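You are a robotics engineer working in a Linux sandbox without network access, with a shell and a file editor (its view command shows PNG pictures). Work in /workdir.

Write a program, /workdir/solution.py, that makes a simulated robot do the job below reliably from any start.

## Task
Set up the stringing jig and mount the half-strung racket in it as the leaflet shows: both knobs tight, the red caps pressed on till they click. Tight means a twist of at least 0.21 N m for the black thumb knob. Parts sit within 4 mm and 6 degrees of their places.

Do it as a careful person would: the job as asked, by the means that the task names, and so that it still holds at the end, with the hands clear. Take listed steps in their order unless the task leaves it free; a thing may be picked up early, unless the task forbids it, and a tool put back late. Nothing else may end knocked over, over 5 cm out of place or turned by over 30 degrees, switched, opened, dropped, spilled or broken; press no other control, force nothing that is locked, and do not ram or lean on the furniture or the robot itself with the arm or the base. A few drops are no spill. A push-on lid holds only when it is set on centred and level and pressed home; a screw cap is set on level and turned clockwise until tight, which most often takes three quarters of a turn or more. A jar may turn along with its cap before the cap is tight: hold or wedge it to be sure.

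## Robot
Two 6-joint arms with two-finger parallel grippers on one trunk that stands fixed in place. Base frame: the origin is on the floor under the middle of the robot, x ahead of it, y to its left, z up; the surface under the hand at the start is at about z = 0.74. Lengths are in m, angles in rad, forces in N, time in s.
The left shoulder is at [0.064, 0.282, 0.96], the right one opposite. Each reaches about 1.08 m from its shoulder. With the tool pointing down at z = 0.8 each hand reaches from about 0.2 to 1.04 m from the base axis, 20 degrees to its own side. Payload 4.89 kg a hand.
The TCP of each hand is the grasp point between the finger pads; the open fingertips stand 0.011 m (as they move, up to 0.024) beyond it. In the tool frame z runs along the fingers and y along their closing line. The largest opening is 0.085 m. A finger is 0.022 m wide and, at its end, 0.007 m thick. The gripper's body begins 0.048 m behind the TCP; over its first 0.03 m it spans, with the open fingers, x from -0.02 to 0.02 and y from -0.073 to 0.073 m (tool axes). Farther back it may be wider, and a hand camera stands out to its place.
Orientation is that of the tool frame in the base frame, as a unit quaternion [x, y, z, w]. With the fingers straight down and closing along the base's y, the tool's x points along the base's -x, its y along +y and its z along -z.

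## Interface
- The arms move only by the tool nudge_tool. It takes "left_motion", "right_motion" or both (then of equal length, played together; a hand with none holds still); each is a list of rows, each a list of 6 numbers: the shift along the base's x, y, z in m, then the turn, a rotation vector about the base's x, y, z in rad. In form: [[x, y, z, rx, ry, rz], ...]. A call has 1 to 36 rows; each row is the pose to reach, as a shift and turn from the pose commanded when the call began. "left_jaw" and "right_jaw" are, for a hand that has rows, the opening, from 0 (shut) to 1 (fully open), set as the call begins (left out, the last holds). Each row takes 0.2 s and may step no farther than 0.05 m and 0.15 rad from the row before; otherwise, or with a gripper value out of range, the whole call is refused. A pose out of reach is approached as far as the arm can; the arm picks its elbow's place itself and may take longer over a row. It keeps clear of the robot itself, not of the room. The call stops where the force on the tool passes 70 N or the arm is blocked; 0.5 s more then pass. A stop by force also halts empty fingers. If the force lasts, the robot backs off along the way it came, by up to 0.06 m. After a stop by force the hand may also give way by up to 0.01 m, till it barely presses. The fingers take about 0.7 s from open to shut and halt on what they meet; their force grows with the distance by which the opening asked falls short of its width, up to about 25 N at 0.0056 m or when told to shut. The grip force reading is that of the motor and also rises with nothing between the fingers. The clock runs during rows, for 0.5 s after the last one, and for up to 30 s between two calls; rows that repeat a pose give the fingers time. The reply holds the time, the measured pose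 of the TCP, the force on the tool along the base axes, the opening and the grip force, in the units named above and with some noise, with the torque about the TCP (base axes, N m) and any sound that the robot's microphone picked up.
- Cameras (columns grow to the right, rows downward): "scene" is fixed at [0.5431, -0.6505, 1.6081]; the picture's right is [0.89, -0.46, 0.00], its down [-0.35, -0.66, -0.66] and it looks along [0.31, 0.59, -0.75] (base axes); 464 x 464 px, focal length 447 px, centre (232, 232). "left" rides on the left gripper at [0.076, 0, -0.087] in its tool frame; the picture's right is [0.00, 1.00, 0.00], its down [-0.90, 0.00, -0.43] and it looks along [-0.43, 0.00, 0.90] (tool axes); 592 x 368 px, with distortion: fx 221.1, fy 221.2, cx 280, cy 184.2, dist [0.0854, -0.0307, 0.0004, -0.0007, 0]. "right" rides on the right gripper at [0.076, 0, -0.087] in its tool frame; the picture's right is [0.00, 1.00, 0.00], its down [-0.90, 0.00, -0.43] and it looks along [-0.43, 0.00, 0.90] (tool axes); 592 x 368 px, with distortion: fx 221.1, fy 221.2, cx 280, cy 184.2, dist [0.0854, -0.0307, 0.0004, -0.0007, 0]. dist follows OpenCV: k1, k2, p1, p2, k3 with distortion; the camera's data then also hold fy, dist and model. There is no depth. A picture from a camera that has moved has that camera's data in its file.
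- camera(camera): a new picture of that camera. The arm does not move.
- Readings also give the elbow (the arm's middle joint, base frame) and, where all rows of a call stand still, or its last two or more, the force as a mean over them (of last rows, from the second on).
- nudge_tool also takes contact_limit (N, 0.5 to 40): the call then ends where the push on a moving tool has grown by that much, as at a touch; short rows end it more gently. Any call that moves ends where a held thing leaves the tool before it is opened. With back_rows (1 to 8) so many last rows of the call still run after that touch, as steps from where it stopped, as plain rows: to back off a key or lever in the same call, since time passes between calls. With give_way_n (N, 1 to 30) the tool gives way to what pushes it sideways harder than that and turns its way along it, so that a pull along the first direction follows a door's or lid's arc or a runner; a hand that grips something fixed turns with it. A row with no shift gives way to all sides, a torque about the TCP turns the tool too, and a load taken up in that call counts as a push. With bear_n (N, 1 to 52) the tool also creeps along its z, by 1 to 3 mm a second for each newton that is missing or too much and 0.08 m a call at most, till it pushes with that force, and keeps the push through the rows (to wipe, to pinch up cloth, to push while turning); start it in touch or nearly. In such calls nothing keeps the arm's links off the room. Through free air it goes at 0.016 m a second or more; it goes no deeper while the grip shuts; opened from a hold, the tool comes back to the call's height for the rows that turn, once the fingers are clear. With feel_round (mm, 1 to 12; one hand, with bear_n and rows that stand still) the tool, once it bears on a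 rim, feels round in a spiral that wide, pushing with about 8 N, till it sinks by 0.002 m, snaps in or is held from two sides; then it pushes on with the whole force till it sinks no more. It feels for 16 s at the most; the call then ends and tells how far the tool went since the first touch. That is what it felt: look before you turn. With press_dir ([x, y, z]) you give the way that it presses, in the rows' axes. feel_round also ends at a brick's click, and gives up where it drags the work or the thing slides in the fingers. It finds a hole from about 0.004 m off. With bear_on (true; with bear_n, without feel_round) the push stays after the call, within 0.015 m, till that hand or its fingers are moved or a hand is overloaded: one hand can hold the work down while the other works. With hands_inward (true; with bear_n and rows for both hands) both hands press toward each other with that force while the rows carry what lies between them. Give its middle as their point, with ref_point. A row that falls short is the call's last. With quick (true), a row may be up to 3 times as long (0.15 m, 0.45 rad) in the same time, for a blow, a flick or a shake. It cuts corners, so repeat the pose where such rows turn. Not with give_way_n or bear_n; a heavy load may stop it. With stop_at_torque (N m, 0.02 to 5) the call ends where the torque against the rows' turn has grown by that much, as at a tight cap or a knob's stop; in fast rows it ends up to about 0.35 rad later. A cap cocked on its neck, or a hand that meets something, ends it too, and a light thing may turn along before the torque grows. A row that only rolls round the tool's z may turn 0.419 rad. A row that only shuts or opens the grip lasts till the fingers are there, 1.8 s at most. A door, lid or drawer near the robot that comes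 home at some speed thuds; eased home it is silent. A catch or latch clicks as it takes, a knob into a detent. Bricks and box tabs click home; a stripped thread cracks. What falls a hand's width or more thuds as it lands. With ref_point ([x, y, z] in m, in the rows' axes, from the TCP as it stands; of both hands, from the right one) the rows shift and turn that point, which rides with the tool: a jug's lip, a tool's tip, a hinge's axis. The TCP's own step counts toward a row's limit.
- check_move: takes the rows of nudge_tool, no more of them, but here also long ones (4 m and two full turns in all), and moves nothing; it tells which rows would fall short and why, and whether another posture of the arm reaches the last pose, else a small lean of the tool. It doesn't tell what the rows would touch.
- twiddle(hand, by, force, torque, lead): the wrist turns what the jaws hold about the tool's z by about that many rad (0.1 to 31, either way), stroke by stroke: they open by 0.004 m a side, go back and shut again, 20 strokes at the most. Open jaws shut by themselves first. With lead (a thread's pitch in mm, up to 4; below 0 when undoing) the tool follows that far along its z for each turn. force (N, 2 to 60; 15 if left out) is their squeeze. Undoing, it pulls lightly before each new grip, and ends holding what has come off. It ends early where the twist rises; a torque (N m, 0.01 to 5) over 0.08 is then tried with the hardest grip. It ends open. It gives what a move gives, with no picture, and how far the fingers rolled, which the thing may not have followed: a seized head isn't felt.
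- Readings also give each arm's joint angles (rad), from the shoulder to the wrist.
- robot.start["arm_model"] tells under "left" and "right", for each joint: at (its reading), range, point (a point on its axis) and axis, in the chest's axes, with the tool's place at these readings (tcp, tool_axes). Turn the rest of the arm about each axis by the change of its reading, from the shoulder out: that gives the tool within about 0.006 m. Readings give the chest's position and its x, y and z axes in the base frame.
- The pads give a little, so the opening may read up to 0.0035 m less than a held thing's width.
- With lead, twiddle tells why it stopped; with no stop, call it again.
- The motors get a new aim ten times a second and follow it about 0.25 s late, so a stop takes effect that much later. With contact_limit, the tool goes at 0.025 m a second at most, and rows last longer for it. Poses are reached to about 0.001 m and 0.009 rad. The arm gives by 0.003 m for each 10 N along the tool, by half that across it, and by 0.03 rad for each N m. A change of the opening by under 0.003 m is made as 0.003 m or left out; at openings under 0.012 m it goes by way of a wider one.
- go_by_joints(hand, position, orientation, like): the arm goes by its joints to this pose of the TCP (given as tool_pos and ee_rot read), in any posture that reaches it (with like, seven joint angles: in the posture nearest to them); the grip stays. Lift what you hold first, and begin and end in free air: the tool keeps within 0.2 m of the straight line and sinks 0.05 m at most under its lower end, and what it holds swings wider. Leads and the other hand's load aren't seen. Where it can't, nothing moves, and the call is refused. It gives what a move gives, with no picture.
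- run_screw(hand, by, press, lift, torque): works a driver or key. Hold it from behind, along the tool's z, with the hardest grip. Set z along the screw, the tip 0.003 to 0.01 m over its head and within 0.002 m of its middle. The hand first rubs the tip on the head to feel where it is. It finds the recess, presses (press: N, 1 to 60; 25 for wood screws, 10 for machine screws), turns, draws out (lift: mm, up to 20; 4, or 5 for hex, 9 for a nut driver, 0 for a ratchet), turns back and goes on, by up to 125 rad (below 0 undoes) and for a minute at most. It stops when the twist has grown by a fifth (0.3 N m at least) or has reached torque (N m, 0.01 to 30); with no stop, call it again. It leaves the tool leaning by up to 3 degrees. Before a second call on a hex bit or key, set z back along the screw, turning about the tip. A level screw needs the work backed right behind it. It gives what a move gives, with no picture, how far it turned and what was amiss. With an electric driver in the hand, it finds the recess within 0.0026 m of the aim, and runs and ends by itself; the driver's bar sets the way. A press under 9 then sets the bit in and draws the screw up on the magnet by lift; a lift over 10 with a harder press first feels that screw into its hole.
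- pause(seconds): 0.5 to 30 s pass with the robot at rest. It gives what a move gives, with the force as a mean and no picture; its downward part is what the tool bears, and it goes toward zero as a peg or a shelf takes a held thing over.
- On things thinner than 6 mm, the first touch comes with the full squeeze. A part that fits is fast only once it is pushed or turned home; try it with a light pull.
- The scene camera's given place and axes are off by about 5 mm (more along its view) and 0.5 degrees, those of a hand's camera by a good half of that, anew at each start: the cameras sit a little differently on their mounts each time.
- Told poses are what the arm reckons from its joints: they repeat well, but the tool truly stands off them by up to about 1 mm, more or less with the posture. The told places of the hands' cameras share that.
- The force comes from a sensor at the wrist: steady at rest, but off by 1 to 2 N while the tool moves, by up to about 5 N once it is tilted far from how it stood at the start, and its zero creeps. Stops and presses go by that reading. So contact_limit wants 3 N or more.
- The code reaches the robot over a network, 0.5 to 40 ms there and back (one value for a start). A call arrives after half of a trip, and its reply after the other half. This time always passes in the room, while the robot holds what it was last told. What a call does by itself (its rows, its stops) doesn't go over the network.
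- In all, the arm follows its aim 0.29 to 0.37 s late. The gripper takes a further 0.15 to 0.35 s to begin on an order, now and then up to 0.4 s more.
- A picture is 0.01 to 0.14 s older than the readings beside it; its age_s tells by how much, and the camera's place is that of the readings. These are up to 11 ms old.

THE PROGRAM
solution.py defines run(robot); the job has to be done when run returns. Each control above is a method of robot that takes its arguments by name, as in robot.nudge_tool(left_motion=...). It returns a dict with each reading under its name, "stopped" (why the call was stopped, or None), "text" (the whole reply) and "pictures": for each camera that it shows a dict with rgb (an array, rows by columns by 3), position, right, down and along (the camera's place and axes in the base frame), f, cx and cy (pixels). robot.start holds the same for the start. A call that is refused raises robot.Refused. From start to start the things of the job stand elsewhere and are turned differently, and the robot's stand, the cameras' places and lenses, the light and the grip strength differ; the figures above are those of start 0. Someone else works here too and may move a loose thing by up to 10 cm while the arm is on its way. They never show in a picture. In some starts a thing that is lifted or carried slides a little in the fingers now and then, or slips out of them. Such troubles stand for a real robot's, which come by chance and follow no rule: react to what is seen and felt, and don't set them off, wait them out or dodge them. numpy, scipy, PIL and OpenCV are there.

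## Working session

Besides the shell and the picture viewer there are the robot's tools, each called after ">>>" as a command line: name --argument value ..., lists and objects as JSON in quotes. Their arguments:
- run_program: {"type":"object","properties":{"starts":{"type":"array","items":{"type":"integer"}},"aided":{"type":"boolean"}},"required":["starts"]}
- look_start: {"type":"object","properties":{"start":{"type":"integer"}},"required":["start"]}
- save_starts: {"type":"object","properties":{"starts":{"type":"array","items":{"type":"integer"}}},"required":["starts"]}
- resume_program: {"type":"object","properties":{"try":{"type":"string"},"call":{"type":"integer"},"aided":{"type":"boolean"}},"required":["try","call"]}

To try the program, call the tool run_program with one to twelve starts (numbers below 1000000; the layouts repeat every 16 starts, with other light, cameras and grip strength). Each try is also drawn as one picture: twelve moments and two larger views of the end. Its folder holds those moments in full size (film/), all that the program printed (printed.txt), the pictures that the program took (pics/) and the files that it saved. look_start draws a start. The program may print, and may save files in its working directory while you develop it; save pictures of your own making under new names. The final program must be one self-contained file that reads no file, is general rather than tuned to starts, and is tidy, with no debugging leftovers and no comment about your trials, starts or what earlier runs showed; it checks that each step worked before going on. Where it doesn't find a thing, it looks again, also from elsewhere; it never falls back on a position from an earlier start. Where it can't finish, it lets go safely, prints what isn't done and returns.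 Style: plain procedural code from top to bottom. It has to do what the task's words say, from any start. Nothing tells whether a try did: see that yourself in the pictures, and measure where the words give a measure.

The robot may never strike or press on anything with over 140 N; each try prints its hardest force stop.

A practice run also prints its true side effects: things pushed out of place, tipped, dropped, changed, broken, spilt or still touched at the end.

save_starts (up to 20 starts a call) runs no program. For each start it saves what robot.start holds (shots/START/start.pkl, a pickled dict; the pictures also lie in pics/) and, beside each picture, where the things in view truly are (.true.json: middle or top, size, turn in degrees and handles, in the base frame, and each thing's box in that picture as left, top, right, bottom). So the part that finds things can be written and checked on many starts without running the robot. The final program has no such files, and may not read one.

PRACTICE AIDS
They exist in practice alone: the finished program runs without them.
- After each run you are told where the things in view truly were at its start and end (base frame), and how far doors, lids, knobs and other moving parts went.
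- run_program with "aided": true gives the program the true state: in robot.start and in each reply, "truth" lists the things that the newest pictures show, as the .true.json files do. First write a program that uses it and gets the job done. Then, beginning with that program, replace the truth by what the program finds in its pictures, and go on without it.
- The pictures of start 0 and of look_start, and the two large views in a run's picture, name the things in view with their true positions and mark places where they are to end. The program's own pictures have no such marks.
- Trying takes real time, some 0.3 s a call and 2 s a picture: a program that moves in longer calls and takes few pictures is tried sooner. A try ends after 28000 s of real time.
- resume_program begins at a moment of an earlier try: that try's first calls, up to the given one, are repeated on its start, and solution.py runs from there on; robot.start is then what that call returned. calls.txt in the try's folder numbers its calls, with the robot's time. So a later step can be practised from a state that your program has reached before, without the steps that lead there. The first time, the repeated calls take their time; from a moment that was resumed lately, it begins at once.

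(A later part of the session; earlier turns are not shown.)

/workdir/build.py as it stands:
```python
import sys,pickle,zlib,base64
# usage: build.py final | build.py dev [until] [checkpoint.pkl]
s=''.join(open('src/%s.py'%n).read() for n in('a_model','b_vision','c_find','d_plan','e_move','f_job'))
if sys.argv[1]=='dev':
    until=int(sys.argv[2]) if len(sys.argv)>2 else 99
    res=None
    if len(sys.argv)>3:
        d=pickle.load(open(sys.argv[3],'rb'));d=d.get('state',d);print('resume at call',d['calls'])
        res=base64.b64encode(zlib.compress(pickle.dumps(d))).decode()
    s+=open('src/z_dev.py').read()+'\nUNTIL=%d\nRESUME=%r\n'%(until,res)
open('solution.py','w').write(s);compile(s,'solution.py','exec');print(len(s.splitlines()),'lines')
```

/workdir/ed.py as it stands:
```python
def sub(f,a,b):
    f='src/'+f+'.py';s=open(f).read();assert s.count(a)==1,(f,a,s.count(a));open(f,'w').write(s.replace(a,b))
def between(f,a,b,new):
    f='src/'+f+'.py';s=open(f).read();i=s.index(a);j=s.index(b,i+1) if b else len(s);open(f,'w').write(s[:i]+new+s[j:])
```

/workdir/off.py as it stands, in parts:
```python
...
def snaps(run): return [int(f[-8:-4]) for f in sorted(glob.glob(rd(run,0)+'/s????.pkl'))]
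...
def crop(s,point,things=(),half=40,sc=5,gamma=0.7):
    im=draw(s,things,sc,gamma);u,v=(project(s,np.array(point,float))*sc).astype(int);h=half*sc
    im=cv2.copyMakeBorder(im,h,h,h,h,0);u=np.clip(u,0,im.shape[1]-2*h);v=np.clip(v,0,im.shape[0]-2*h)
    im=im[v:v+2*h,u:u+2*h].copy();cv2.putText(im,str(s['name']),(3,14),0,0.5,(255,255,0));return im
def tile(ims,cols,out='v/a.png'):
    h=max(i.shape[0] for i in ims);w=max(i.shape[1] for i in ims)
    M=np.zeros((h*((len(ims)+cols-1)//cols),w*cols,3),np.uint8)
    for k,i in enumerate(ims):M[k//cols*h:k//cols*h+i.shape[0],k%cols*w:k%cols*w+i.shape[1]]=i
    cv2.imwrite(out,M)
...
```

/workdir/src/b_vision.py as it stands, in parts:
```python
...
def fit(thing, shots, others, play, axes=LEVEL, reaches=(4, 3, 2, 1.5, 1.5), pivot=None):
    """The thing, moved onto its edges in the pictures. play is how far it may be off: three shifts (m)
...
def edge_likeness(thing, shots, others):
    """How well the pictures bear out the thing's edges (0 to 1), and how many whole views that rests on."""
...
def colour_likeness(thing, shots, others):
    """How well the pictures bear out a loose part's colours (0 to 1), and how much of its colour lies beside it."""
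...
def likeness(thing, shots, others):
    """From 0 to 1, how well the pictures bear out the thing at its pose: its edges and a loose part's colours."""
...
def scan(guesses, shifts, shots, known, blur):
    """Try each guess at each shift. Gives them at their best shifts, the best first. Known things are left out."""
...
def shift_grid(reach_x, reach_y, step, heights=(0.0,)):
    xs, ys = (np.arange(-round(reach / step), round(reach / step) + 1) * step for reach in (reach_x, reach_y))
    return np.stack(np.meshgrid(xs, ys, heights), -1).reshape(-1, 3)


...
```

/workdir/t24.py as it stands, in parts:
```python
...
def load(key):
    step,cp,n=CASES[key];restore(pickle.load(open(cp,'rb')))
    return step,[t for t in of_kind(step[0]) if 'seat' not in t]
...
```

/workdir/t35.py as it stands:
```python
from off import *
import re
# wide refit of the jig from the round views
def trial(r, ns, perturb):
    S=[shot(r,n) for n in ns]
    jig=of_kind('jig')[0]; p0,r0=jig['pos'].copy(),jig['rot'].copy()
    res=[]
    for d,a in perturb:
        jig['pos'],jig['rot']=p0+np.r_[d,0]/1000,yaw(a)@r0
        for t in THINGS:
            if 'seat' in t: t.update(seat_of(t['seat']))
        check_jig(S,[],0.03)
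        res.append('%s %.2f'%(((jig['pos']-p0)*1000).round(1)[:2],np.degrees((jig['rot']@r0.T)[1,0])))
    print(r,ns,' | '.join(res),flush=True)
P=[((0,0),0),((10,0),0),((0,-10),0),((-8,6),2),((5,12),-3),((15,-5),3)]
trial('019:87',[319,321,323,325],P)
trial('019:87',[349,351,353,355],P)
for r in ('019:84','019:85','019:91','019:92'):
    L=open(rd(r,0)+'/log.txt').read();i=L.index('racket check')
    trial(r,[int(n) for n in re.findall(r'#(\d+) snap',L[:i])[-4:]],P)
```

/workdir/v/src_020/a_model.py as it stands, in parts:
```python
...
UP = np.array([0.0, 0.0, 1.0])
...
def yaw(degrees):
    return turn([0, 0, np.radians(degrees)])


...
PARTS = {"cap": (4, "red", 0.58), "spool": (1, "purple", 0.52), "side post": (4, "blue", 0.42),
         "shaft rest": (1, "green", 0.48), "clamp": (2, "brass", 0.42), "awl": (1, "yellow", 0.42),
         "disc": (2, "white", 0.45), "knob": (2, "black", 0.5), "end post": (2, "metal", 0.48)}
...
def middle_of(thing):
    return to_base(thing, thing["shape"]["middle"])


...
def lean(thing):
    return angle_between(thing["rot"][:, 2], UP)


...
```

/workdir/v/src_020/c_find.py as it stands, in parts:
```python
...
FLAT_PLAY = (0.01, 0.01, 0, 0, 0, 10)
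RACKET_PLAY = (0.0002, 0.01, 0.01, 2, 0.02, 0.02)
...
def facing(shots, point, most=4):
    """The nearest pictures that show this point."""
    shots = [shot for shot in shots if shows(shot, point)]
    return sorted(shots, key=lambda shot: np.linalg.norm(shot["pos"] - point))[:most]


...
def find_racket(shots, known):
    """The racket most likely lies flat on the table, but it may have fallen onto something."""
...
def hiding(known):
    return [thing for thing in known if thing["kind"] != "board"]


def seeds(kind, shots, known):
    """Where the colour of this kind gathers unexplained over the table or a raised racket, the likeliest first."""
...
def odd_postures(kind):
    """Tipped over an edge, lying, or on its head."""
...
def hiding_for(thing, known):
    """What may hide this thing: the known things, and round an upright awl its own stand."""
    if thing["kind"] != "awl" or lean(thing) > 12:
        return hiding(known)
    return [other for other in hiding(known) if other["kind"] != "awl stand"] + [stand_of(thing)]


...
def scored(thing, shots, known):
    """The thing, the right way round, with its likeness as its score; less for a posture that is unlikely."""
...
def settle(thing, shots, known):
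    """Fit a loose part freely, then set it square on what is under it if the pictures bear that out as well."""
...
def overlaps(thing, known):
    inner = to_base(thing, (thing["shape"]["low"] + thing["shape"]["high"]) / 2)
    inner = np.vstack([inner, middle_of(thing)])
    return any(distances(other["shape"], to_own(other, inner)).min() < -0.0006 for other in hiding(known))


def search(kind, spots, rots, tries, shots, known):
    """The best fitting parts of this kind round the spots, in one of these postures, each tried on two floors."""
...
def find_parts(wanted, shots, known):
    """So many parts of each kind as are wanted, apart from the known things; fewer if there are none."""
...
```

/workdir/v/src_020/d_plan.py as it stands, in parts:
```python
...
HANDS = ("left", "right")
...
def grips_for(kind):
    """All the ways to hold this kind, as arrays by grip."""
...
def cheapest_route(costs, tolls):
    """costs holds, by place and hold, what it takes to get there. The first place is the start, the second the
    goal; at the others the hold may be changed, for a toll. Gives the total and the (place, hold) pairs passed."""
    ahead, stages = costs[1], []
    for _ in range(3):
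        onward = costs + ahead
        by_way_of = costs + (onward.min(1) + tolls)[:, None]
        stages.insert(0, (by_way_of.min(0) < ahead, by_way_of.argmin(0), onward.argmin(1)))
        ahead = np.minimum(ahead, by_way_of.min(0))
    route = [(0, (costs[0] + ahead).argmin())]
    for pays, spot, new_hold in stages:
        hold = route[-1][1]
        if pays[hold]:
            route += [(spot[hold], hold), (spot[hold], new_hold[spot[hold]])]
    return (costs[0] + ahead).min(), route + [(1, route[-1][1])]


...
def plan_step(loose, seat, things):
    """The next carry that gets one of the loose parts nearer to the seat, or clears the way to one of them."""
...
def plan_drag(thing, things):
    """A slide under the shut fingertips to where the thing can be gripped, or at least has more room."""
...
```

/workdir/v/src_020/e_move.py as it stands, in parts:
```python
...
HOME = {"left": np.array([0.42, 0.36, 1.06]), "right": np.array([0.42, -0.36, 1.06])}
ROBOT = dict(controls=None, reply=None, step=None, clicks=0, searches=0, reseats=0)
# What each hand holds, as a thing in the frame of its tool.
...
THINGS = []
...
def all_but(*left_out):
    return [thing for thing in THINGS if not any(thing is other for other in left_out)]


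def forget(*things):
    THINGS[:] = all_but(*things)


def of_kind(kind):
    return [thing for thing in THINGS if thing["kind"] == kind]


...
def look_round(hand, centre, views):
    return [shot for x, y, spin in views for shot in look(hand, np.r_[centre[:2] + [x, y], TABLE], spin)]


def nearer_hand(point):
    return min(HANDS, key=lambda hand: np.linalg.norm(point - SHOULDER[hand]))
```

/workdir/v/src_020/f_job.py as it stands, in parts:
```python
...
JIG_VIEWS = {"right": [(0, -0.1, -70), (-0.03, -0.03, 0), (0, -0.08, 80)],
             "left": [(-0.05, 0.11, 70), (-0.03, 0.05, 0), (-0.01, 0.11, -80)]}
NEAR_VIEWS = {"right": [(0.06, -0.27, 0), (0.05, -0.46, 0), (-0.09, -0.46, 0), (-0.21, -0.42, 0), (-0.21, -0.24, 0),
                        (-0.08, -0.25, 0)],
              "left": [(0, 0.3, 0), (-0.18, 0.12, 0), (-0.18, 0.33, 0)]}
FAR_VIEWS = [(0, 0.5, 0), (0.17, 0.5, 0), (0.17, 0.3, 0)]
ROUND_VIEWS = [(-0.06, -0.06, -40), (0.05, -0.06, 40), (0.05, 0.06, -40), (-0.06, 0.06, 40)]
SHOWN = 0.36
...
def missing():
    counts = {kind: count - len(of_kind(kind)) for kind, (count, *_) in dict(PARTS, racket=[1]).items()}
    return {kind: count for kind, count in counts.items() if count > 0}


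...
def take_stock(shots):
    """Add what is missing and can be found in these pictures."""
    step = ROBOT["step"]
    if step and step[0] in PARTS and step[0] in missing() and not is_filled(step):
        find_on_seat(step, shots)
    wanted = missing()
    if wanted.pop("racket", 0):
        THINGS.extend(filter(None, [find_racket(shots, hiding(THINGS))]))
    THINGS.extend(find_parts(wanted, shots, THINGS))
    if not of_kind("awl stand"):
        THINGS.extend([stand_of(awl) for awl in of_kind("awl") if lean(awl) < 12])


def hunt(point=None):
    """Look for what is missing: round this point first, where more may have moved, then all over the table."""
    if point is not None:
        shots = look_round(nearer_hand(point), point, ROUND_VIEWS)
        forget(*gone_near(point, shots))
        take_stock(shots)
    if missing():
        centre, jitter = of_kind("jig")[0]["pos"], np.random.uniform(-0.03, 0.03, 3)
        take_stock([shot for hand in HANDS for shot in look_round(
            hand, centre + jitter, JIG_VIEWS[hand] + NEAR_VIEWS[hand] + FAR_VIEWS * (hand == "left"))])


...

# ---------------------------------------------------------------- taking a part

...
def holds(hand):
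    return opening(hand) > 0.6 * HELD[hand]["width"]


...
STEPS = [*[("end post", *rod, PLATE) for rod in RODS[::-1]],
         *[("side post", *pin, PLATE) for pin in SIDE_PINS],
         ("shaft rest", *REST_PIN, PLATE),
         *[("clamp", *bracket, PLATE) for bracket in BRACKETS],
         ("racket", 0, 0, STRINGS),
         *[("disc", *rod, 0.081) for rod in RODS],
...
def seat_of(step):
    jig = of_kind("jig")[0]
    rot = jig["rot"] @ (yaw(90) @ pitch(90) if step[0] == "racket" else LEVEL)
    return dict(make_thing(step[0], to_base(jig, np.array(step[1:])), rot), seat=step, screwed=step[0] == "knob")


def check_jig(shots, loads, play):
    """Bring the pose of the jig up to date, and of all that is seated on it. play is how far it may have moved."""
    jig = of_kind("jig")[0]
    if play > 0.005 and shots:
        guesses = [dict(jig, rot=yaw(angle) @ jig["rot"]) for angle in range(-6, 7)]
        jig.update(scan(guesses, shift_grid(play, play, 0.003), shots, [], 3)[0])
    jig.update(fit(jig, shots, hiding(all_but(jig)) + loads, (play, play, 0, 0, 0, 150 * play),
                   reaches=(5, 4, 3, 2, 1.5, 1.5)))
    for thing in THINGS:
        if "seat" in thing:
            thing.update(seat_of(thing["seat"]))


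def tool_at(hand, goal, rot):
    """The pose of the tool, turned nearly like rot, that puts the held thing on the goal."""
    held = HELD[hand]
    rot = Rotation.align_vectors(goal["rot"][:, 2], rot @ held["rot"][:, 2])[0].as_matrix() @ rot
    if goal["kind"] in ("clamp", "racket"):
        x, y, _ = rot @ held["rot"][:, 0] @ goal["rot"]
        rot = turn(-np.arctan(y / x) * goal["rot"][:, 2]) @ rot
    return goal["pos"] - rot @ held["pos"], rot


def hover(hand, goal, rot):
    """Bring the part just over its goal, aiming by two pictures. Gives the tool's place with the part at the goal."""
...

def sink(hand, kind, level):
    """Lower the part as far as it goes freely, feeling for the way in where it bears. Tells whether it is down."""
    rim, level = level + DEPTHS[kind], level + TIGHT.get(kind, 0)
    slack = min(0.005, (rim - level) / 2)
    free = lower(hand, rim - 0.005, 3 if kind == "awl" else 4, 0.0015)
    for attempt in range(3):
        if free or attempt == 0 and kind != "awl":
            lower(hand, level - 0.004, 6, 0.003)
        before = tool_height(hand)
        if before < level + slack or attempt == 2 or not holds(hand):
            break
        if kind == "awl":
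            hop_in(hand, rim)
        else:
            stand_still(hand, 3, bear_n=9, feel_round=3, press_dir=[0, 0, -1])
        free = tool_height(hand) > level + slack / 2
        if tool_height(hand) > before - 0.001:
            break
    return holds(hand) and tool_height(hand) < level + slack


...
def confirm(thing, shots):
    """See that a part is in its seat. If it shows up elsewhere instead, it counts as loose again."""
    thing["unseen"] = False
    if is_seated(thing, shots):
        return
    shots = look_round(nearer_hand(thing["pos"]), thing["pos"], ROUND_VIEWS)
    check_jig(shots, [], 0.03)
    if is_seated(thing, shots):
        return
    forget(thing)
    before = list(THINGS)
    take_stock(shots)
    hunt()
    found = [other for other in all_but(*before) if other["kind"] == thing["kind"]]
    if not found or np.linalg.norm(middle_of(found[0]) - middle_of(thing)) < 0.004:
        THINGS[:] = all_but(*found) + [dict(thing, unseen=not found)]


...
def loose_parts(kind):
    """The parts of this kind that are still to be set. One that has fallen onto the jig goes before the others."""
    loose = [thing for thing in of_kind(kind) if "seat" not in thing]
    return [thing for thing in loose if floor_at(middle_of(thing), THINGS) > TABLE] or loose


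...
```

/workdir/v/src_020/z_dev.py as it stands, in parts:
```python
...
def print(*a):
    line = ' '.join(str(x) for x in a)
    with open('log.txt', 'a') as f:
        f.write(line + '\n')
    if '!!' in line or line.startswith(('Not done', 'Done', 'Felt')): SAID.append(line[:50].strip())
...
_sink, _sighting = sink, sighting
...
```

View /workdir/v/a.png

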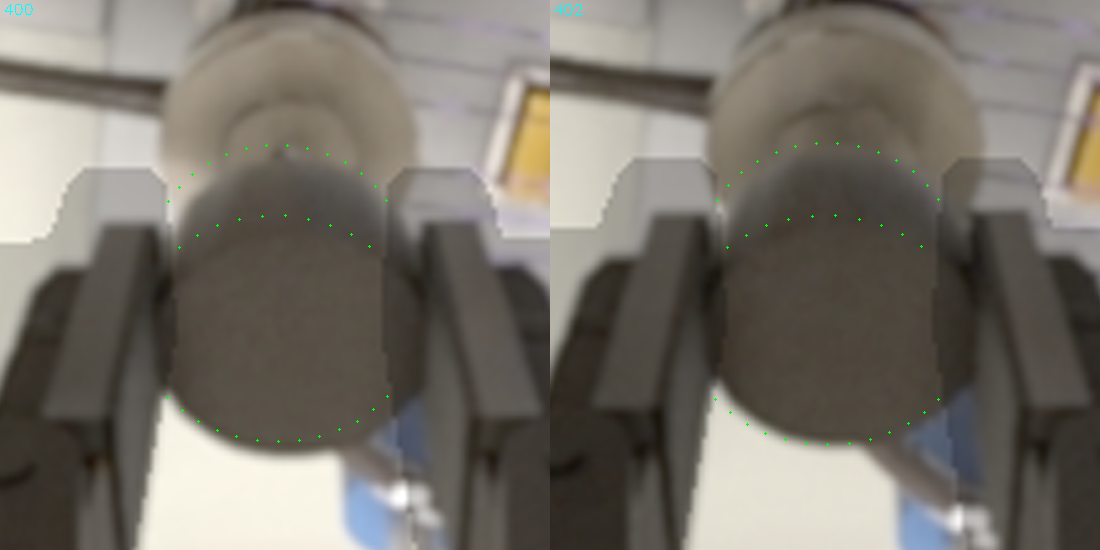

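```bash
cd /workdir && python - <<'EOF'
from ed import *
between('f_job','def hunt(','# ---------------------------------------------------------------- taking a part','''def recount(shots):
    """Find all that is loose anew, in case something has shifted and hides what is missing."""
    before, lacking = list(THINGS), sum(missing().values())
    forget(*[thing for kind in [*PARTS, "racket"] for thing in of_kind(kind) if "seat" not in thing])
    take_stock(shots)
    if sum(missing().values()) >= lacking:
        THINGS[:] = before


def hunt(point=None):
    """Look for what is missing: round this point first, where more may have moved, then all over the table."""
    if point is not None:
        shots = look_round(nearer_hand(point), point, ROUND_VIEWS)
        forget(*gone_near(point, shots))
        take_stock(shots)
    if missing():
        centre = of_kind("jig")[0]["pos"] + np.random.uniform(-0.03, 0.03, 3)
        shots = [shot for hand in HANDS
                 for shot in look_round(hand, centre, JIG_VIEWS[hand] + NEAR_VIEWS[hand] + FAR_VIEWS * (hand == "left"))]
        take_stock(shots)
        if missing():
            recount(shots)


def refit(thing, shots, known):
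    """The thing as these pictures show it, near where it was."""
    if thing["kind"] == "racket":
        return fit(thing, shots, hiding(known), RACKET_PLAY, thing["rot"])
    seen = settle(thing, shots, known)
    if thing.get("square"):
        same = scored(fit(thing, shots, hiding_for(thing, known), FLAT_PLAY), shots, known)
        return same if same["score"] > 0.75 * seen["score"] else seen
    return seen


def sighting(thing, shots, known):
    """1 if the pictures show the thing at its pose, -1 if they show that place without it, 0 if they cannot tell."""
    score, views = edge_likeness(thing, shots, hiding_for(thing, known))
    return int(views > 0.35) if score > SHOWN else -int(views > 0.6)


def look_for(thing, shots, latest):
    """The thing, fitted at its pose or a little beside it, and its sighting in the latest pictures."""
    known = all_but(thing)
    seen = refit(thing, shots, known)
    if sighting(seen, latest, known) < 0:
        seen = refit(scan([thing], shift_grid(0.005, 0.005, 0.001), latest, hiding(known), 2)[0], shots, known)
    return seen, sighting(seen, latest, known)


def gone_near(point, shots, *left_out):
    """The loose parts round the point that are no longer where they were."""
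    near = [thing for thing in all_but(*left_out) if thing["kind"] in PARTS and "seat" not in thing
            and np.linalg.norm(middle_of(thing) - point) < 0.17]
    return [thing for thing in near
            if sighting(thing, shots, all_but(thing)) < 0 and look_for(thing, shots, shots)[1] < 0]


def track(thing, shots):
    """Bring the thing's pose up to date. If it or a part near it has gone, look for that and give False.
    What such a search has found at the same spot again is not doubted a second time."""
    middle, (seen, verdict) = middle_of(thing), look_for(thing, shots, shots[-1:])
    if verdict > 0:
        thing.update(seen)
    gone = [other for other in ([thing] if verdict < 0 else gone_near(middle, shots[-1:], thing))
            if not any(np.linalg.norm(middle_of(other) - spot) < 0.006 for spot in ROBOT["doubted"])]
    if gone:
        ROBOT["doubted"] += [middle_of(other) for other in gone]
        forget(*gone)
        hunt(middle_of(gone[0]))
    return not gone


''')
between('f_job','def check_jig(','def tool_at(','''def check_jig(shots, loads, play):
    """Bring the pose of the jig up to date, and of all that is seated on it. play is how far it may have moved."""
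    jig = of_kind("jig")[0]
    known = hiding(all_but(jig)) + loads
    guesses = [dict(jig, rot=yaw(angle) @ jig["rot"]) for angle in np.linspace(-600, 600, 7) * play]
    guess = scan(guesses, shift_grid(3 * play, 3 * play, play / 3), shots, known, 2 + (play > 0.005))[0]
    same, other = (fit(start, shots, known, (play, play, 0, 0, 0, 150 * play), reaches=(5, 4, 3, 2, 1.5, 1.5))
                   for start in (jig, guess))
    jig.update(other if likeness(other, shots, known) > 1.12 * likeness(same, shots, known) else same)
    for thing in THINGS:
        if "seat" in thing:
            thing.update(seat_of(thing["seat"]))


''')
sub('f_job','check_jig(shots, [], 0.03)','check_jig(shots, [], 0.008)')
sub('f_job','def sink(hand, kind, level):','def sink(hand, kind, level, reach):')
sub('f_job','feel_round=3,','feel_round=reach,')
sub('f_job','''    for _ in range(3):
        pos = hover(hand, goal, rot) if holds(hand) else None
        if pos is not None and sink(hand, kind, pos[2]):''','''    for reach in (3, 5, 6):
        pos = hover(hand, goal, rot) if holds(hand) else None
        if pos is not None and sink(hand, kind, pos[2], reach):''')
sub('f_job','searches=0, reseats=0)','searches=0, reseats=0, doubted=[])')
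sub('e_move','searches=0, reseats=0)','searches=0, reseats=0, doubted=[])')
sub('z_dev','''def sink(hand, kind, level):
    ok = _sink(hand, kind, level)''','''def sink(hand, kind, level, reach):
    ok = _sink(hand, kind, level, reach)''')
EOF
grep -n "refit(" src/*.py; sed -i 's/check_jig(S,\[\],0.03)/check_jig(S,[],0.008)/' t35.py
cat > t42.py <<'EOF'
from off import *
r='020:99'
ns=[n for n in snaps(r) if 245<n<283]
S=[shot(r,n) for n in ns]
ROBOT['step']=STEPS[8]
t0=time.time();recount(S);print(missing(),time.time()-t0)
for t in THINGS:
    if t['kind'] in ('clamp','racket'): print(t['kind'],middle_of(t),lean(t),t.get('score'),t.get('seat'))
t0=time.time();plan=plan_step(loose_parts('clamp'),seat_of(STEPS[8]),THINGS);print(time.time()-t0,{k:(v if k in('cost','hand','grip') else '') for k,v in plan.items()})
if plan['cost']<np.inf: print(plan['goal']['pos'],lean(plan['goal']),grips_for('clamp')['tilt'][plan['grip']])
else: print(plan_drag(loose_parts('clamp')[0],THINGS))
pickle.dump([{k:v for k,v in t.items()} for t in THINGS],open('v/things99.pkl','wb'))
EOF
(python t35.py > v/o1.txt &  python t42.py; wait); cat v/o1.txt
```

```text
src/f_job.py:98:def refit(thing, shots, known):
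src/f_job.py:118:    seen = refit(thing, shots, known)
src/f_job.py:120:        seen = refit(scan([thing], shift_grid(0.005, 0.005, 0.001), latest, hiding(known), 2)[0], shots, known)
{'clamp': 1} 52.798100233078
racket [0.6844 0.1891 0.7506] 90.9503893739713 0.6458954139547788 None
clamp [0.8323 0.0698 0.785 ] 0.0 None ('clamp', -0.022, 0.035, 0.016)
019:87 [319, 321, 323, 325] [-8.8 -3.8] -1.09 | [-8.8 -3.8] -1.10 | [-8.8 -4. ] -1.10 | [-8.8 -3.9] -1.08 | [-8.7 -3.8] -1.09 | [-8.6 -3.8] -1.14
019:87 [349, 351, 353, 355] [-0.1 -9.6] 0.87 | [-0.2 -9.5] 0.90 | [-0.2 -9.6] 0.87 | [-0.4 -9.6] 0.93 | [ 0.1 -9.6] 0.83 | [-0.5 -9.3] 0.98
019:84 [265, 267, 269, 271] [0.8 1.3] 0.15 | [0.8 1.3] 0.16 | [0.8 1.4] 0.16 | [0.7 1.3] 0.15 | [0.8 1.3] 0.15 | [0.9 1.3] 0.19
019:85 [220, 222, 224, 226] [-0.7  1.4] 0.10 | [-0.7  1.4] 0.05 | [-0.8  1.3] 0.11 | [-0.9  1.4] 0.12 | [-0.7  1.4] 0.07 | [-0.7  1.4] 0.04
019:91 [290, 292, 294, 296] [0.8 2.1] -0.11 | [0.8 2.1] -0.06 | [0.8 2. ] -0.08 | [0.8 2.1] -0.10 | [0.8 2.1] -0.08 | [0.9 2.1] -0.06
019:92 [245, 247, 249, 251] [-0.  -0.1] -0.11 | [-0.1 -0.2] -0.12 | [-0.  -0.1] -0.11 | [-0.1 -0.1] -0.11 | [-0.1 -0.1] -0.13 | [-0.  -0.2] -0.13Traceback (most recent call last):
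  File "/workdir/t42.py", line 9, in <module>
    t0=time.time();plan=plan_step(loose_parts('clamp'),seat_of(STEPS[8]),THINGS);print(time.time()-t0,{k:(v if k in('cost','hand','grip') else '') for k,v in plan.items()})
                        ~~~~~~~~~^^^^^^^^^^^^^^^^^^^^^^^^^^^^^^^^^^^^^^^^^^^^^^^
  File "<string>", line 1169, in plan_step
ValueError: min() iterable argument is empty
```

```bash
cd /workdir && cat src/d_plan.py
```

```text
# ---------------------------------------------------------------- planning grips

HANDS = ("left", "right")
DOWN = np.diag([-1.0, 1.0, -1.0])
SHOULDER = {"left": np.array([0.06, 0.42, 0.96]), "right": np.array([0.06, -0.42, 0.96])}
OUTWARD = {"left": 1, "right": -1}
REACH = 0.806
ROLL_LIMIT = 2.95
TRAVEL = TABLE + 0.128
GAP = 0.004
MARGINS = (0.0015, 0.003, 0.005, 0.008, 0.012)
CROWDING = (np.inf, 2.0, 0.9, 0.3, 0.1, 0.0)
REGRIP_COST = 1.2
CELL = 0.001
MAP_CORNER = np.array([0.3, -0.75])
MAP_SIZE = (1000, 1600)

# For each kind: the width gripped, and three heights above its foot: where the fingertips pass its axis in
# a deep and in a shallow grip from above, and where the middle of the pads lies in a grip from the side.
GRIPS = {"end post": (0.04, 0.039, 0.046, 0.048), "side post": (0.028, 0.028, 0.04, 0.042),
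         "shaft rest": (0.03, 0.042, 0.048, 0.05), "clamp": (0.014, 0.033, 0.042, 0.044),
         "disc": (0.042, 0.002, 0.0045, 0.012), "knob": (0.032, 0.009, 0.014, 0.017),
         "cap": (0.03, 0.0065, 0.011, 0.0145), "awl": (0.015, 0.06, 0.07, 0.075),
         "spool": (0.048, 0.008, 0.015, 0.015), "racket": (0.0075, -0.243, -0.228, -0.243)}


def wrist(hand, pos, fingers):
    """The arm for a tool at pos that points along fingers: its two wrist joints, the forearm's end and its axis."""
    joint = pos - 0.242 * fingers
    x, y = (joint[..., k] - SHOULDER[hand][k] for k in (0, 1))
    heading = np.arctan2(y, x) + OUTWARD[hand] * np.arcsin(np.minimum(1, 0.134 / np.hypot(x, y)))
    across = np.stack([-np.sin(heading), np.cos(heading), 0 * heading], -1)
    axis = unit(np.cross(fingers, across))
    return joint, joint - 0.1 * axis, joint - 0.1 * axis + 0.134 * OUTWARD[hand] * across, axis


def roll_of(hand, pos, rot):
    axis = wrist(hand, pos, rot[..., 2])[3]
    return np.arctan2((axis * rot[..., 1]).sum(-1), -(axis * rot[..., 0]).sum(-1))


def with_roll(hand, pos, fingers, roll):
    axis = wrist(hand, pos, fingers)[3]
    x = np.sin(roll) * np.cross(axis, fingers) - np.cos(roll) * axis
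    return np.column_stack([x, np.cross(fingers, x), fingers])


def stretch(hand, pos, rot):
    """How far the arm is stretched at these poses; 9 where the wrist or the wall forbids a pose."""
    joint, inner, forearm, _ = wrist(hand, pos, rot[..., 2])
    sideways = abs((unit(forearm - inner) * rot[..., 2]).sum(-1))
    allowed = ((abs(roll_of(hand, pos, rot)) < ROLL_LIMIT) & (sideways < 0.85)
               & (np.maximum(forearm, joint + 0.02)[..., 1] < ROOM["wall"] - 0.055))
    return np.where(allowed, np.linalg.norm(forearm - SHOULDER[hand], axis=-1), 9)


def skin(solids, gap):
    """Points all over the surface of these solids."""
    points = []
    for is_round, _, low, high in solids:
        if is_round:
            points += [ring(UP * z, high[0], gap)[0] for z in np.arange(low[2], high[2] + gap, 2 * gap)]
        else:
            ticks = [np.linspace(a, b, int(np.ceil((b - a) / gap)) + 1) for a, b in zip(low, high)]
            cloud = np.stack(np.meshgrid(*ticks), -1).reshape(-1, 3)
            points.append(cloud[((cloud == low) | (cloud == high)).any(1)])
    return np.vstack(points)


BODY_SKIN = skin(HAND_BODY, 0.008)
BALL = unit(np.vstack([ring(UP * z, 1, 0.3)[0] for z in (0, -0.5, -1.2, -4)]))


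@functools.cache
def finger_skin(width):
    """Points on the fingers, opened to pass a thing of this width and shut on it."""
    fingers = finger_solids(min(width + 2 * GAP, WIDEST))
    return np.vstack([skin(fingers[:4] + finger_solids(width)[:2], 0.004), skin(fingers[4:], 0.007)])


def arm_skin(hand, pos, rot):
    """Points on the hand's body, the wrist and the lower end of the forearm."""
    joint, inner, forearm, _ = wrist(hand, pos, rot[:, 2])
    half = (SHOULDER[hand] - forearm) / 2
    to_elbow = unit(half + UP * np.sqrt(max(0.408 ** 2 - half @ half, 0)))
    return np.vstack([BODY_SKIN @ rot.T + pos]
                     + [point + 0.062 * BALL for point in (joint, inner, (inner + forearm) / 2)]
                     + [forearm + along * to_elbow + 0.055 * BALL for along in (0, 0.07, 0.14, 0.21)])


def way_out(rot):
    """The steepest way up on which the pads slide along the thing between them."""
    return unit(UP - rot[2, 1] * rot[:, 1])


def height_maps(things):
    """The height of the table and of these things, once for each of the MARGINS kept round them."""
    flat, tall = np.full(MAP_SIZE, TABLE, np.float32), np.zeros(MAP_SIZE, np.float32)
    flat[:max(0, int((ROOM["front"] - 0.015 - MAP_CORNER[0]) / CELL))] = TABLE - 0.05
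    solids = [(to_base(thing, corners), thing["kind"]) for thing in things for corners in thing["shape"]["corners"]]
    for corners, kind in sorted(solids, key=lambda solid: solid[0][:, 2].max()):
        top = corners[:, 2].max()
        cells = np.round((corners[:, :2] - MAP_CORNER) / CELL).astype(np.int32)[:, ::-1]
        is_flat = kind in ("board", "jig") and top < TABLE + PLATE + 0.002
        cv2.fillConvexPoly(flat if is_flat else tall, cv2.convexHull(cells.copy()), float(top))
    tall[:, int((min(ROOM["wall"], 0.84) - 0.005 - MAP_CORNER[1]) / CELL):] = 2
    flat = cv2.dilate(flat, np.ones((5, 5))) + 0.0008
    discs = [cv2.getStructuringElement(cv2.MORPH_ELLIPSE, (2 * round(margin / CELL) + 1,) * 2) for margin in MARGINS]
    return np.array([np.maximum(flat, cv2.dilate(tall, disc) + margin) for disc, margin in zip(discs, MARGINS)])


def heights_under(maps, points):
    x, y = np.clip((points[:, :2] - MAP_CORNER) / CELL + 0.5, 0, np.array(MAP_SIZE) - 1).astype(int).T
    return maps[..., x, y]


def crowding(maps, points):
    """The cost of how close these points come to anything, all the way straight up."""
    return CROWDING[(heights_under(maps, points) <= points[:, 2]).all(1).sum()]


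def make_grip(kind, width, height, tilt, spins, cost):
    """A way to hold this kind: the tool's poses in the part's own frame, one for each turn about its axis."""
    sine, cosine = abs(np.sin(np.radians(tilt))), abs(np.cos(np.radians(tilt)))
    if abs(tilt) > 45:
        room = {"racket": 0.011, "clamp": 0.0225 - width / 2}.get(kind, width / 2) - 0.002 - 0.011 * cosine
        crossing = (0, 0, fingertip(width) - min(0.0052, room / sine))
    else:
        crossing = (0.005 * np.clip(tilt / 15, -1, 1), 0, fingertip(width))
        height = max(height, min(height, GRIPS[kind][1]) + 0.005 * sine)
    rots = np.array([yaw(spin) @ pitch(-tilt) @ DOWN for spin in spins])
    return dict(width=width, height=height, tilt=tilt, cost=cost, rots=rots, places=UP * height - rots @ crossing)


def from_below(kind, grip):
    """The same grip for a part that stands on its head."""
    part = turned_over(make_thing(kind, 0 * UP))
    return dict(grip, height=part["pos"][2] - grip["height"], tilt=180 - grip["tilt"], cost=grip["cost"] + 0.6,
                rots=part["rot"] @ grip["rots"], places=to_base(part, grip["places"]))


@functools.cache
def grips_for(kind):
    """All the ways to hold this kind, as arrays by grip."""
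    width, deep, shallow, middle = GRIPS[kind]
    if kind == "racket":
        grips = [make_grip(kind, width, height, side * tilt, [90 - 90 * side], extra + ((tilt - 90) / 35) ** 2)
                 for height, extra in ((deep, 0), (shallow, 0.6))
                 for side in (1, -1) for tilt in (90, 80, 100, 70, 110)]
    else:
        faces = [(width, [90, 270]), (0.03, [0, 180])] if kind == "clamp" else [(width, range(0, 360, 10))]
        forms = [(height, tilt, extra) for height, extra in ((deep, 0), (shallow, 0.6))
                 for tilt in (0, 8, 15, 22, 30, 38, 45, -8, -15, -22, -30, -38, -45)]
        forms += [(middle, side * tilt, 0) for tilt in (55, 62, 70, 80, 90, 105, 120, 132, 144) for side in (1, -1)]
        grips = [make_grip(kind, width, height, tilt, spins, extra + (min(abs(tilt), 60) / 40) ** 2 + 0.1 * (tilt < 0))
                 for width, spins in faces for height, tilt, extra in forms]
    if kind in ("cap", "disc", "knob"):
        grips += [from_below(kind, grip) for grip in grips if abs(grip["tilt"]) in (0, 15, 30, 45, 55)]
    return {key: np.array([grip[key] for grip in grips]) for key in grips[0]}


def tool_for(thing, grip, way):
    grips = grips_for(thing["kind"])
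    return to_base(thing, grips["places"][grip, way]), thing["rot"] @ grips["rots"][grip, way]


def efforts_at(thing):
    """By hand, grip and turn: the cost of reaching the thing, if nothing were in the way."""
    grips = grips_for(thing["kind"])
    pos, rot = tool_for(thing, slice(None), slice(None))
    slant = np.degrees(np.arccos(np.clip(-rot[..., 2, 2], -1, 1)))
    common = grips["cost"][:, None] / 2 + 0.3 * (slant / 45) ** 2 + 5 * rot[..., 2, 1] ** 2
    for failed in thing.get("failed", []):
        common += 1.5 * ((rot * failed).sum((2, 3)) > 2.85)
    common[(slant > 82) | (abs(rot[..., 2, 1]) > 0.45)] = np.inf
    if thing.get("screwed"):
        common[grips["tilt"] != 0] = np.inf
    efforts, lifted = [], pos + UP * max(0, TRAVEL - lowest(thing))
    for hand in HANDS:
        span = np.maximum(stretch(hand, pos, rot), stretch(hand, lifted, rot) - 0.004)
        effort = common + 0.1 * abs(roll_of(hand, pos, rot)) + 0.3 * ramp(span, 0.77, REACH)
        efforts.append(np.where(span > REACH, np.inf, effort))
    return np.array(efforts)


def way_cost(thing, hand, grip, way, maps):
    """The cost of what stands round the thing for a hand that comes down to it this way."""
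    pos, rot = tool_for(thing, grip, way)
    fingers = finger_skin(grips_for(thing["kind"])["width"][grip]) @ rot.T + pos
    stations = (0, 0.015, 0.03) if abs(rot[2, 1]) > 0.04 else (0,)
    cost = crowding(maps, np.vstack([fingers + along * way_out(rot) for along in stations]))
    return cost if cost == np.inf else max(cost, crowding(maps, arm_skin(hand, pos, rot)))


def best_way(thing, side, grip, efforts, maps):
    """The cost and the turn of the best way to the thing for this hand and grip."""
    best = np.inf, 0
    for way in np.argsort(efforts[side, grip]):
        if efforts[side, grip, way] < best[0]:
            best = min(best, (efforts[side, grip, way] + way_cost(thing, HANDS[side], grip, way, maps), way))
    return best


def parking_postures(thing):
    """Upright; for a thing that is not, also lying or on its head. A disc is set on edge so that it tips upright."""
    kind = thing["kind"]
    upright = [yaw(spin) for spin in {"awl": (), "clamp": (0, 90)}.get(kind, (0,))]
    lying = [yaw(way) @ pitch({"clamp": 97, "disc": 65}.get(kind, 90)) for way in range(0, 360, 60)]
    return upright + lying * int(lean(thing) > 45 or kind == "awl") + [pitch(180)] * int(lean(thing) > 135)


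def parking_spots(thing, maps, jig):
    """Places on level ground where the thing could stand or lie for a while, well clear of all else."""
    pool = np.ones((7, 7))
    high, low = cv2.dilate(maps[0], pool)[::6, ::6], cv2.erode(maps[0], pool)[::6, ::6]
    places = []
    for rot in parking_postures(thing):
        lying = abs(rot[2, 2]) < 0.5
        shadow = to_base(resting(thing["kind"], 0 * UP, rot), np.vstack(thing["shape"]["corners"]))[:, 1::-1]
        cells = np.round(shadow / (6 * CELL)).astype(np.int32) + 12
        footprint = cv2.fillConvexPoly(np.zeros((25, 25), np.uint8), cv2.convexHull(cells.copy()), 1)
        footprint = cv2.dilate(footprint, np.ones((3, 3)))
        level = (cv2.dilate(high, footprint) - cv2.erode(low, footprint) < 0.001) & (high < TABLE + PLATE + 0.002)
        spots = np.column_stack([np.argwhere(level) * 6 * CELL + MAP_CORNER, np.round(high[level] - 0.0008, 3)])
        across, along, up = to_own(jig, spots).T
        spots = spots[on_table(spots, 0.08 if lying else 0.045) & (across < 0.14) & (along > -0.55)
                      & ((abs(across) > 0.07) | (along > 0)) & ((up < PLATE - 0.002) | lying)]
        while len(spots):
            places.append(resting(thing["kind"], spots[0], rot, spots[0, 2]))
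            spots = spots[np.linalg.norm(spots - spots[0], axis=1) > (0.08 if lying else 0.045)]
    return places


def parking_toll(thing, place):
    """The cost of setting the thing down there: more if far away, on the jig, or where it may roll off the table."""
    on_jig = lowest(place) > TABLE + (BOARD + PLATE) / 2
    risk = edge_risk(place["pos"]) * (0.7 + 1.5 * abs(place["rot"][1, 2]))
    return REGRIP_COST + 0.5 * np.linalg.norm(place["pos"] - thing["pos"]) + risk + 2 * on_jig


def cheapest_route(costs, tolls):
    """costs holds, by place and hold, what it takes to get there. The first place is the start, the second the
    goal; at the others the hold may be changed, for a toll. Gives the total and the (place, hold) pairs passed."""
    ahead, stages = costs[1], []
    for _ in range(3):
        onward = costs + ahead
        by_way_of = costs + (onward.min(1) + tolls)[:, None]
        stages.insert(0, (by_way_of.min(0) < ahead, by_way_of.argmin(0), onward.argmin(1)))
        ahead = np.minimum(ahead, by_way_of.min(0))
    route = [(0, (costs[0] + ahead).argmin())]
    for pays, spot, new_hold in stages:
        hold = route[-1][1]
        if pays[hold]:
            route += [(spot[hold], hold), (spot[hold], new_hold[spot[hold]])]
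    return (costs[0] + ahead).min(), route + [(1, route[-1][1])]


def plan_by(places, maps):
    """The first carry on the best route from the first of these places to the second."""
    efforts = [efforts_at(place) for place in places]
    costs = np.array([effort.min(2).ravel() for effort in efforts])
    tolls = np.array([np.inf] * 2 + [parking_toll(places[0], place) for place in places[2:]])
    ways, count = {}, efforts[0].shape[1]
    while True:
        total, route = cheapest_route(costs, tolls)
        unchecked = [stop for stop in route if stop not in ways]
        if total == np.inf:
            return dict(cost=total)
        if not unchecked:
            side, grip = divmod(route[0][1], count)
            return dict(cost=total, hand=HANDS[side], grip=grip, thing=places[0], start=ways[route[0]],
                        goal=places[route[1][0]], end=ways[route[1]])
        for place, hold in unchecked:
            costs[place, hold], ways[place, hold] = best_way(places[place], *divmod(hold, count), efforts[place], maps)


def cost_of(plan):
    return plan["cost"]


def plan_move(thing, goal, things):
    """The first carry on the thing's way to the goal: straight there, or to a place where it is gripped anew."""
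    maps = height_maps([other for other in things if other is not thing])
    plan = plan_by([thing, goal], maps)
    if plan["cost"] > REGRIP_COST + 0.6 and thing["kind"] != "racket":
        plan = plan_by([thing, goal] + parking_spots(thing, maps, things[0]), maps)
    return plan


def plan_aside(blocker, thing, things):
    """A carry that takes the blocker well away from the thing."""
    maps = height_maps([other for other in things if other is not blocker])
    spots = [spot for spot in parking_spots(blocker, maps, things[0])
             if np.linalg.norm(middle_of(spot) - middle_of(thing)) > 0.16
             and (blocker["kind"] == "awl" or abs(lean(spot) - lean(blocker)) < 45)]
    spots.sort(key=lambda spot: parking_toll(blocker, spot) + 0.5 * spot["pos"][0])
    return min([plan_by([blocker, spot], maps) for spot in spots[:24]], key=cost_of, default=dict(cost=np.inf))


def plan_step(loose, seat, things):
    """The next carry that gets one of the loose parts nearer to the seat, or clears the way to one of them."""
    best = min((plan_move(thing, seat, things) for thing in loose), key=cost_of)
    for thing in loose if best["cost"] > 2.4 else []:
        def gap(other):
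            return distances(thing["shape"], to_own(thing, middle_of(other)[None]))[0]

        near = sorted((other for other in things if other["kind"] in PARTS and "seat" not in other
                       and other is not thing and gap(other) < 0.13), key=gap)[:4]
        for blockers in [[other] for other in near] + [near[:count] for count in range(2, len(near) + 1)]:
            if len(blockers) == 1 or best["cost"] > 9:
                rest = [other for other in things if not any(other is blocker for blocker in blockers)]
                onward = plan_move(thing, seat, rest)["cost"] + len(blockers)
                for blocker in blockers if onward < best["cost"] else []:
                    aside = plan_aside(blocker, thing, things)
                    best = min(best, dict(aside, cost=aside["cost"] + onward), key=cost_of)
    return best


def can_grip(thing, maps):
    efforts = efforts_at(thing)
    return any(best_way(thing, side, grip, efforts, maps)[0] < 4 for side, grip in np.argwhere(efforts.min(2) < 4))


def drag_hold(top, stations, maps):
    """A hand and a pose that set its shut fingertips on this point and leave it free to pass the stations."""
    rots = np.array([yaw(way) @ pitch(tip) @ yaw(spin - way) @ DOWN for tip in (0, 12, 24, 36)
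                     for way in range(0, 360 if tip else 1, 30) for spin in range(0, 360, 30)])
    places = top - fingertip(0) * rots[:, :, 2] + UP * 0.004 * np.linalg.norm(rots[:, 2, :2], axis=1)[:, None]
    fingers = skin(finger_solids(0), 0.004)
    for hand in HANDS:
        spans = np.maximum(stretch(hand, places + 0.1 * UP, rots), stretch(hand, places + stations[-1], rots))
        for pos, rot in zip(places[spans < REACH], rots[spans < REACH]):
            points = np.vstack([fingers @ rot.T + pos, arm_skin(hand, pos, rot)])
            if all(crowding(maps, points + station) < np.inf for station in stations):
                return dict(hand=hand, pos=pos, rot=rot)
    return None


def plan_drag(thing, things):
    """A slide under the shut fingertips to where the thing can be gripped, or at least has more room."""
    shape, maps = thing["shape"], height_maps([other for other in things if other is not thing])
    centres, body = to_base(thing, (shape["low"] + shape["high"]) / 2), body_of(shape)[0]
    top = np.r_[centres[body, :2], to_base(thing, shape["corners"][body])[:, 2].max()]
    centres, axis = centres[shape["colours"] != "hole"], thing["rot"][:, 2]
    room = np.minimum(ndimage.distance_transform_edt(maps[0] < lowest(thing) + 0.003) * CELL, 0.04)
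    rolls = shape["round"][body] and abs(axis[2]) < 0.5

    def cost(shift):
        return (0.3 * np.linalg.norm(shift) + 0.4 * shift[0] + 0.1 * edge_risk(top + shift)
                + rolls * np.linalg.norm(np.cross(shift, axis)) - 2 * heights_under(room, centres + shift).min())

    plans, heading = [], np.degrees(np.arctan2(axis[1], axis[0]))
    shifts = [length * yaw(heading + way)[:, 0] for length in np.arange(0.03, 0.22, 0.02) for way in range(0, 360, 15)]
    for shift in sorted(shifts, key=cost):
        stations = np.linspace(0 * shift, shift, int(np.linalg.norm(shift) / 0.008) + 2)
        swept = (centres + stations[:, None]).reshape(-1, 3)
        free = (heights_under(maps[0], swept) < swept[:, 2] + 0.002).all() and edge_risk(top + shift) < 0.7
        hold = drag_hold(top, stations, maps) if free and len(plans) < 25 else None
        if hold:
            plans.append(dict(hold, thing=thing, shift=shift))
            if can_grip(dict(thing, pos=thing["pos"] + shift), maps):
                return plans[-1]
    return plans[0] if plans else None
```

```bash
cd /workdir && cat > t43.py <<'EOF'
from off import *
r='020:99'
ns=[n for n in snaps(r) if 245<n<283]
S=[shot(r,n) for n in ns]
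old=of_kind('racket')[0];forget(old)
new=find_racket(S,hiding(THINGS));print(middle_of(old),likeness(old,S,hiding(THINGS)),middle_of(new),new['score'],np.degrees(np.arctan2(new['rot'][0,2],new['rot'][1,2])),np.degrees(np.arctan2(old['rot'][0,2],old['rot'][1,2])))
THINGS.append(new)
ims=[]
for spot in seeds('clamp',S,THINGS):
    V=facing(S,spot+0.01*UP)
    SURE=0
    F=search('clamp',[spot],odd_postures('clamp'),3,V,THINGS)
    for t in F:
        print(spot,middle_of(t),round(lean(t)),t['rot'][2],round(t['score'],2),overlaps(t,THINGS),edge_likeness(t,V,hiding(THINGS)),colour_likeness(t,V,hiding(THINGS)),t['square'])
    t=max(F,key=score_of)
    ims+=[crop(v,middle_of(t),[t,new],half=45,sc=4) for v in V]
tile(ims,4)
EOF
python t43.py
```

```text
[0.6844 0.1891 0.7506] 0.3226243482286074 [0.6784 0.1901 0.7503] 0.6529563876488843 8.344525749676697 7.1819500070951205
[ 0.708 -0.08   0.755] [ 0.6848 -0.0775  0.7577] 99 [-0.0161  0.9886 -0.15  ] 0.49 False (np.float64(0.5870924652613605), 3.7727272727272725) (np.float32(0.82189864), np.float32(0.03378968)) False
[ 0.672 -0.076  0.755] [ 0.6848 -0.0776  0.7578] 99 [-0.0151  0.9887 -0.1492] 0.49 False (np.float64(0.586812587563187), 3.7727272727272725) (np.float32(0.8225999), np.float32(0.031073194)) FalseTraceback (most recent call last):
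  File "/workdir/t43.py", line 15, in <module>
    t=max(F,key=score_of)
ValueError: max() iterable argument is empty
```

View /workdir/v/a.png

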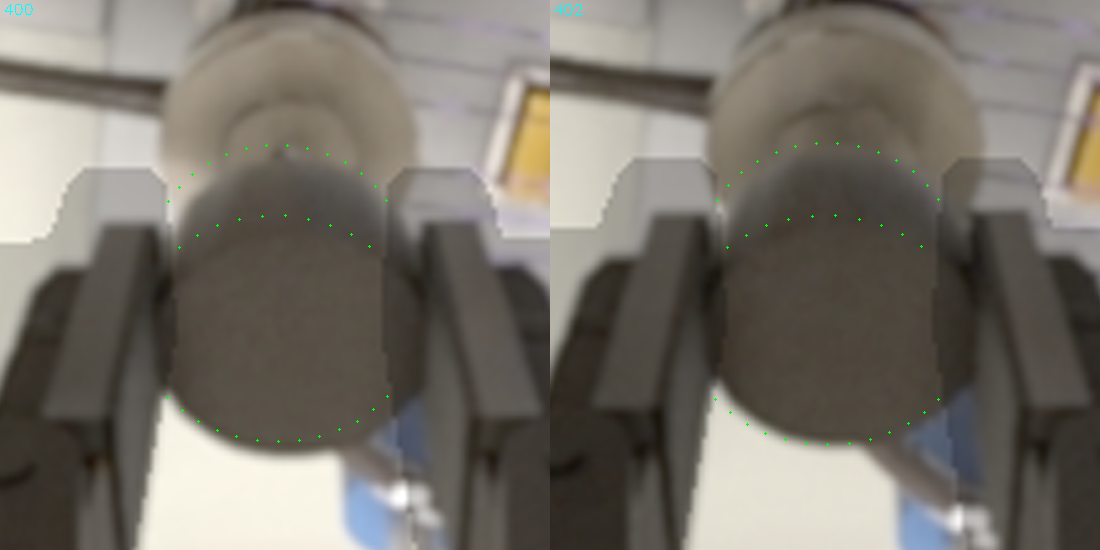

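```bash
cd /workdir && python - <<'EOF'
from ed import *
between('f_job','def recount(','def hunt(','''def recount(shots):
    """Find all that is loose anew, in case something has shifted and hides what is missing."""
    loose = [thing for kind in [*PARTS, "racket"] for thing in of_kind(kind) if "seat" not in thing]
    forget(*loose)
    take_stock(shots)
    for thing in loose:
        if thing["kind"] in missing() and not overlaps(thing, THINGS):
            THINGS.append(thing)


''')
EOF
cat > t42.py <<'EOF'
from off import *
r='020:99'
ns=[n for n in snaps(r) if 245<n<283]
S=[shot(r,n) for n in ns]
ROBOT['step']=STEPS[8]
before=list(THINGS)
t0=time.time();recount(S);print(missing(),time.time()-t0)
for t in THINGS:
    if 'seat' not in t: print(t['kind'],middle_of(t),round(lean(t)),round(t.get('score',0),2),'old' if any(t is o for o in before) else 'new', round(1000*min([np.linalg.norm(middle_of(t)-middle_of(o)) for o in before if o['kind']==t['kind']]),1))
t0=time.time();plan=plan_step(loose_parts('clamp'),seat_of(STEPS[8]),THINGS);print(time.time()-t0,{k:(v if k in('cost','hand','grip') else '') for k,v in plan.items()})
if plan['cost']<np.inf: print(plan['thing']['kind'],plan['goal']['pos'],lean(plan['goal']),grips_for('clamp')['tilt'][plan['grip']])
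else: print({k:v for k,v in plan_drag(loose_parts('clamp')[0],THINGS).items() if k!='thing'})
EOF
python t42.py
```

```text
{'awl': 1} 50.05308675765991
jig [ 0.8547 -0.0121  0.7925] 0 0 old 0.0
leaflet [ 1.1149 -0.0444  0.8655] 27 0 old 0.0
board [ 0.712 -0.292  0.744] 0 0 old 0.0
board [0.91  0.402 0.744] 0 0 old 0.0
cloth [ 0.786 -0.622  0.77 ] 0 0 old 0.0
awl stand [0.954  0.3047 0.7728] 0 0 old 0.0
racket [0.6784 0.1901 0.7503] 91 0.65 new 6.1
cap [0.884  0.5394 0.7568] 0 0.83 new 0.3
cap [0.9976 0.4661 0.7525] 19 0.71 new 1.0
spool [0.8719 0.3041 0.7611] 0 0.71 new 0.6
cap [0.9325 0.3611 0.7568] 0 0.71 new 0.9
cap [ 0.6286 -0.4104  0.7545] 20 0.68 new 0.2
knob [0.9854 0.3674 0.7596] 0 0.64 new 0.2
knob [0.8744 0.376  0.7596] 0 0.63 new 0.3
disc [0.9297 0.433  0.754 ] 0 0.6 new 0.6
disc [0.9581 0.5272 0.754 ] 0 0.57 new 0.1
clamp [ 0.6848 -0.0775  0.7577] 99 0.49 new 210.2
1.6637234687805176 {'cost': np.float64(inf)}
{'hand': 'left', 'pos': array([ 0.7074, -0.0817,  0.808 ]), 'rot': array([[-1.,  0.,  0.],
       [ 0.,  1.,  0.],
       [ 0.,  0., -1.]]), 'shift': array([ 0.0234, -0.066 ,  0.    ])}
```

```bash
cd /workdir && python - <<'EOF'
from ed import *
sub('f_job','''    THINGS.extend(find_parts(wanted, shots, THINGS))
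''','''    THINGS.extend(find_parts(wanted, shots, all_but(*of_kind("awl stand")) if "awl" in wanted else THINGS))
''')
sub('f_job','''        if thing["kind"] in missing() and not overlaps(thing, THINGS):
''','''        if thing["kind"] in missing() and not overlaps(thing, all_but(*of_kind("awl stand"))):
''')
EOF
python t42.py | tail -8; python - <<'EOF'
import pickle
d=pickle.load(open('/workdir/runs/020_start99/cp08.pkl','rb'));print(d['calls'])
EOF
sed -n 240,248p runs/020_start99/calls.txt | cut -c1-120
```

```text
disc [0.9297 0.433  0.754 ] 0 0.6 new 0.6
disc [0.9581 0.5272 0.754 ] 0 0.57 new 0.1
awl [0.9538 0.3043 0.801 ] 0 0.5 new 0.5
clamp [ 0.6848 -0.0775  0.7577] 99 0.49 new 210.2
1.6503913402557373 {'cost': np.float64(inf)}
{'hand': 'left', 'pos': array([ 0.7074, -0.0817,  0.808 ]), 'rot': array([[-1.,  0.,  0.],
       [ 0.,  1.,  0.],
       [ 0.,  0., -1.]]), 'shift': array([ 0.0234, -0.066 ,  0.    ])}
244
240 578.8 s nudge_tool
241 584.0 s nudge_tool
242 585.9 s nudge_tool
243 588.0 s nudge_tool
244 588.1 s camera
245 592.8 s nudge_tool
246 597.0 s nudge_tool
247 597.0 s camera
248 600.6 s nudge_tool
```

```bash
cd /workdir && python build.py dev 10 runs/020_start99/cp08.pkl
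```

```text
resume at call 244
2069 lines
```

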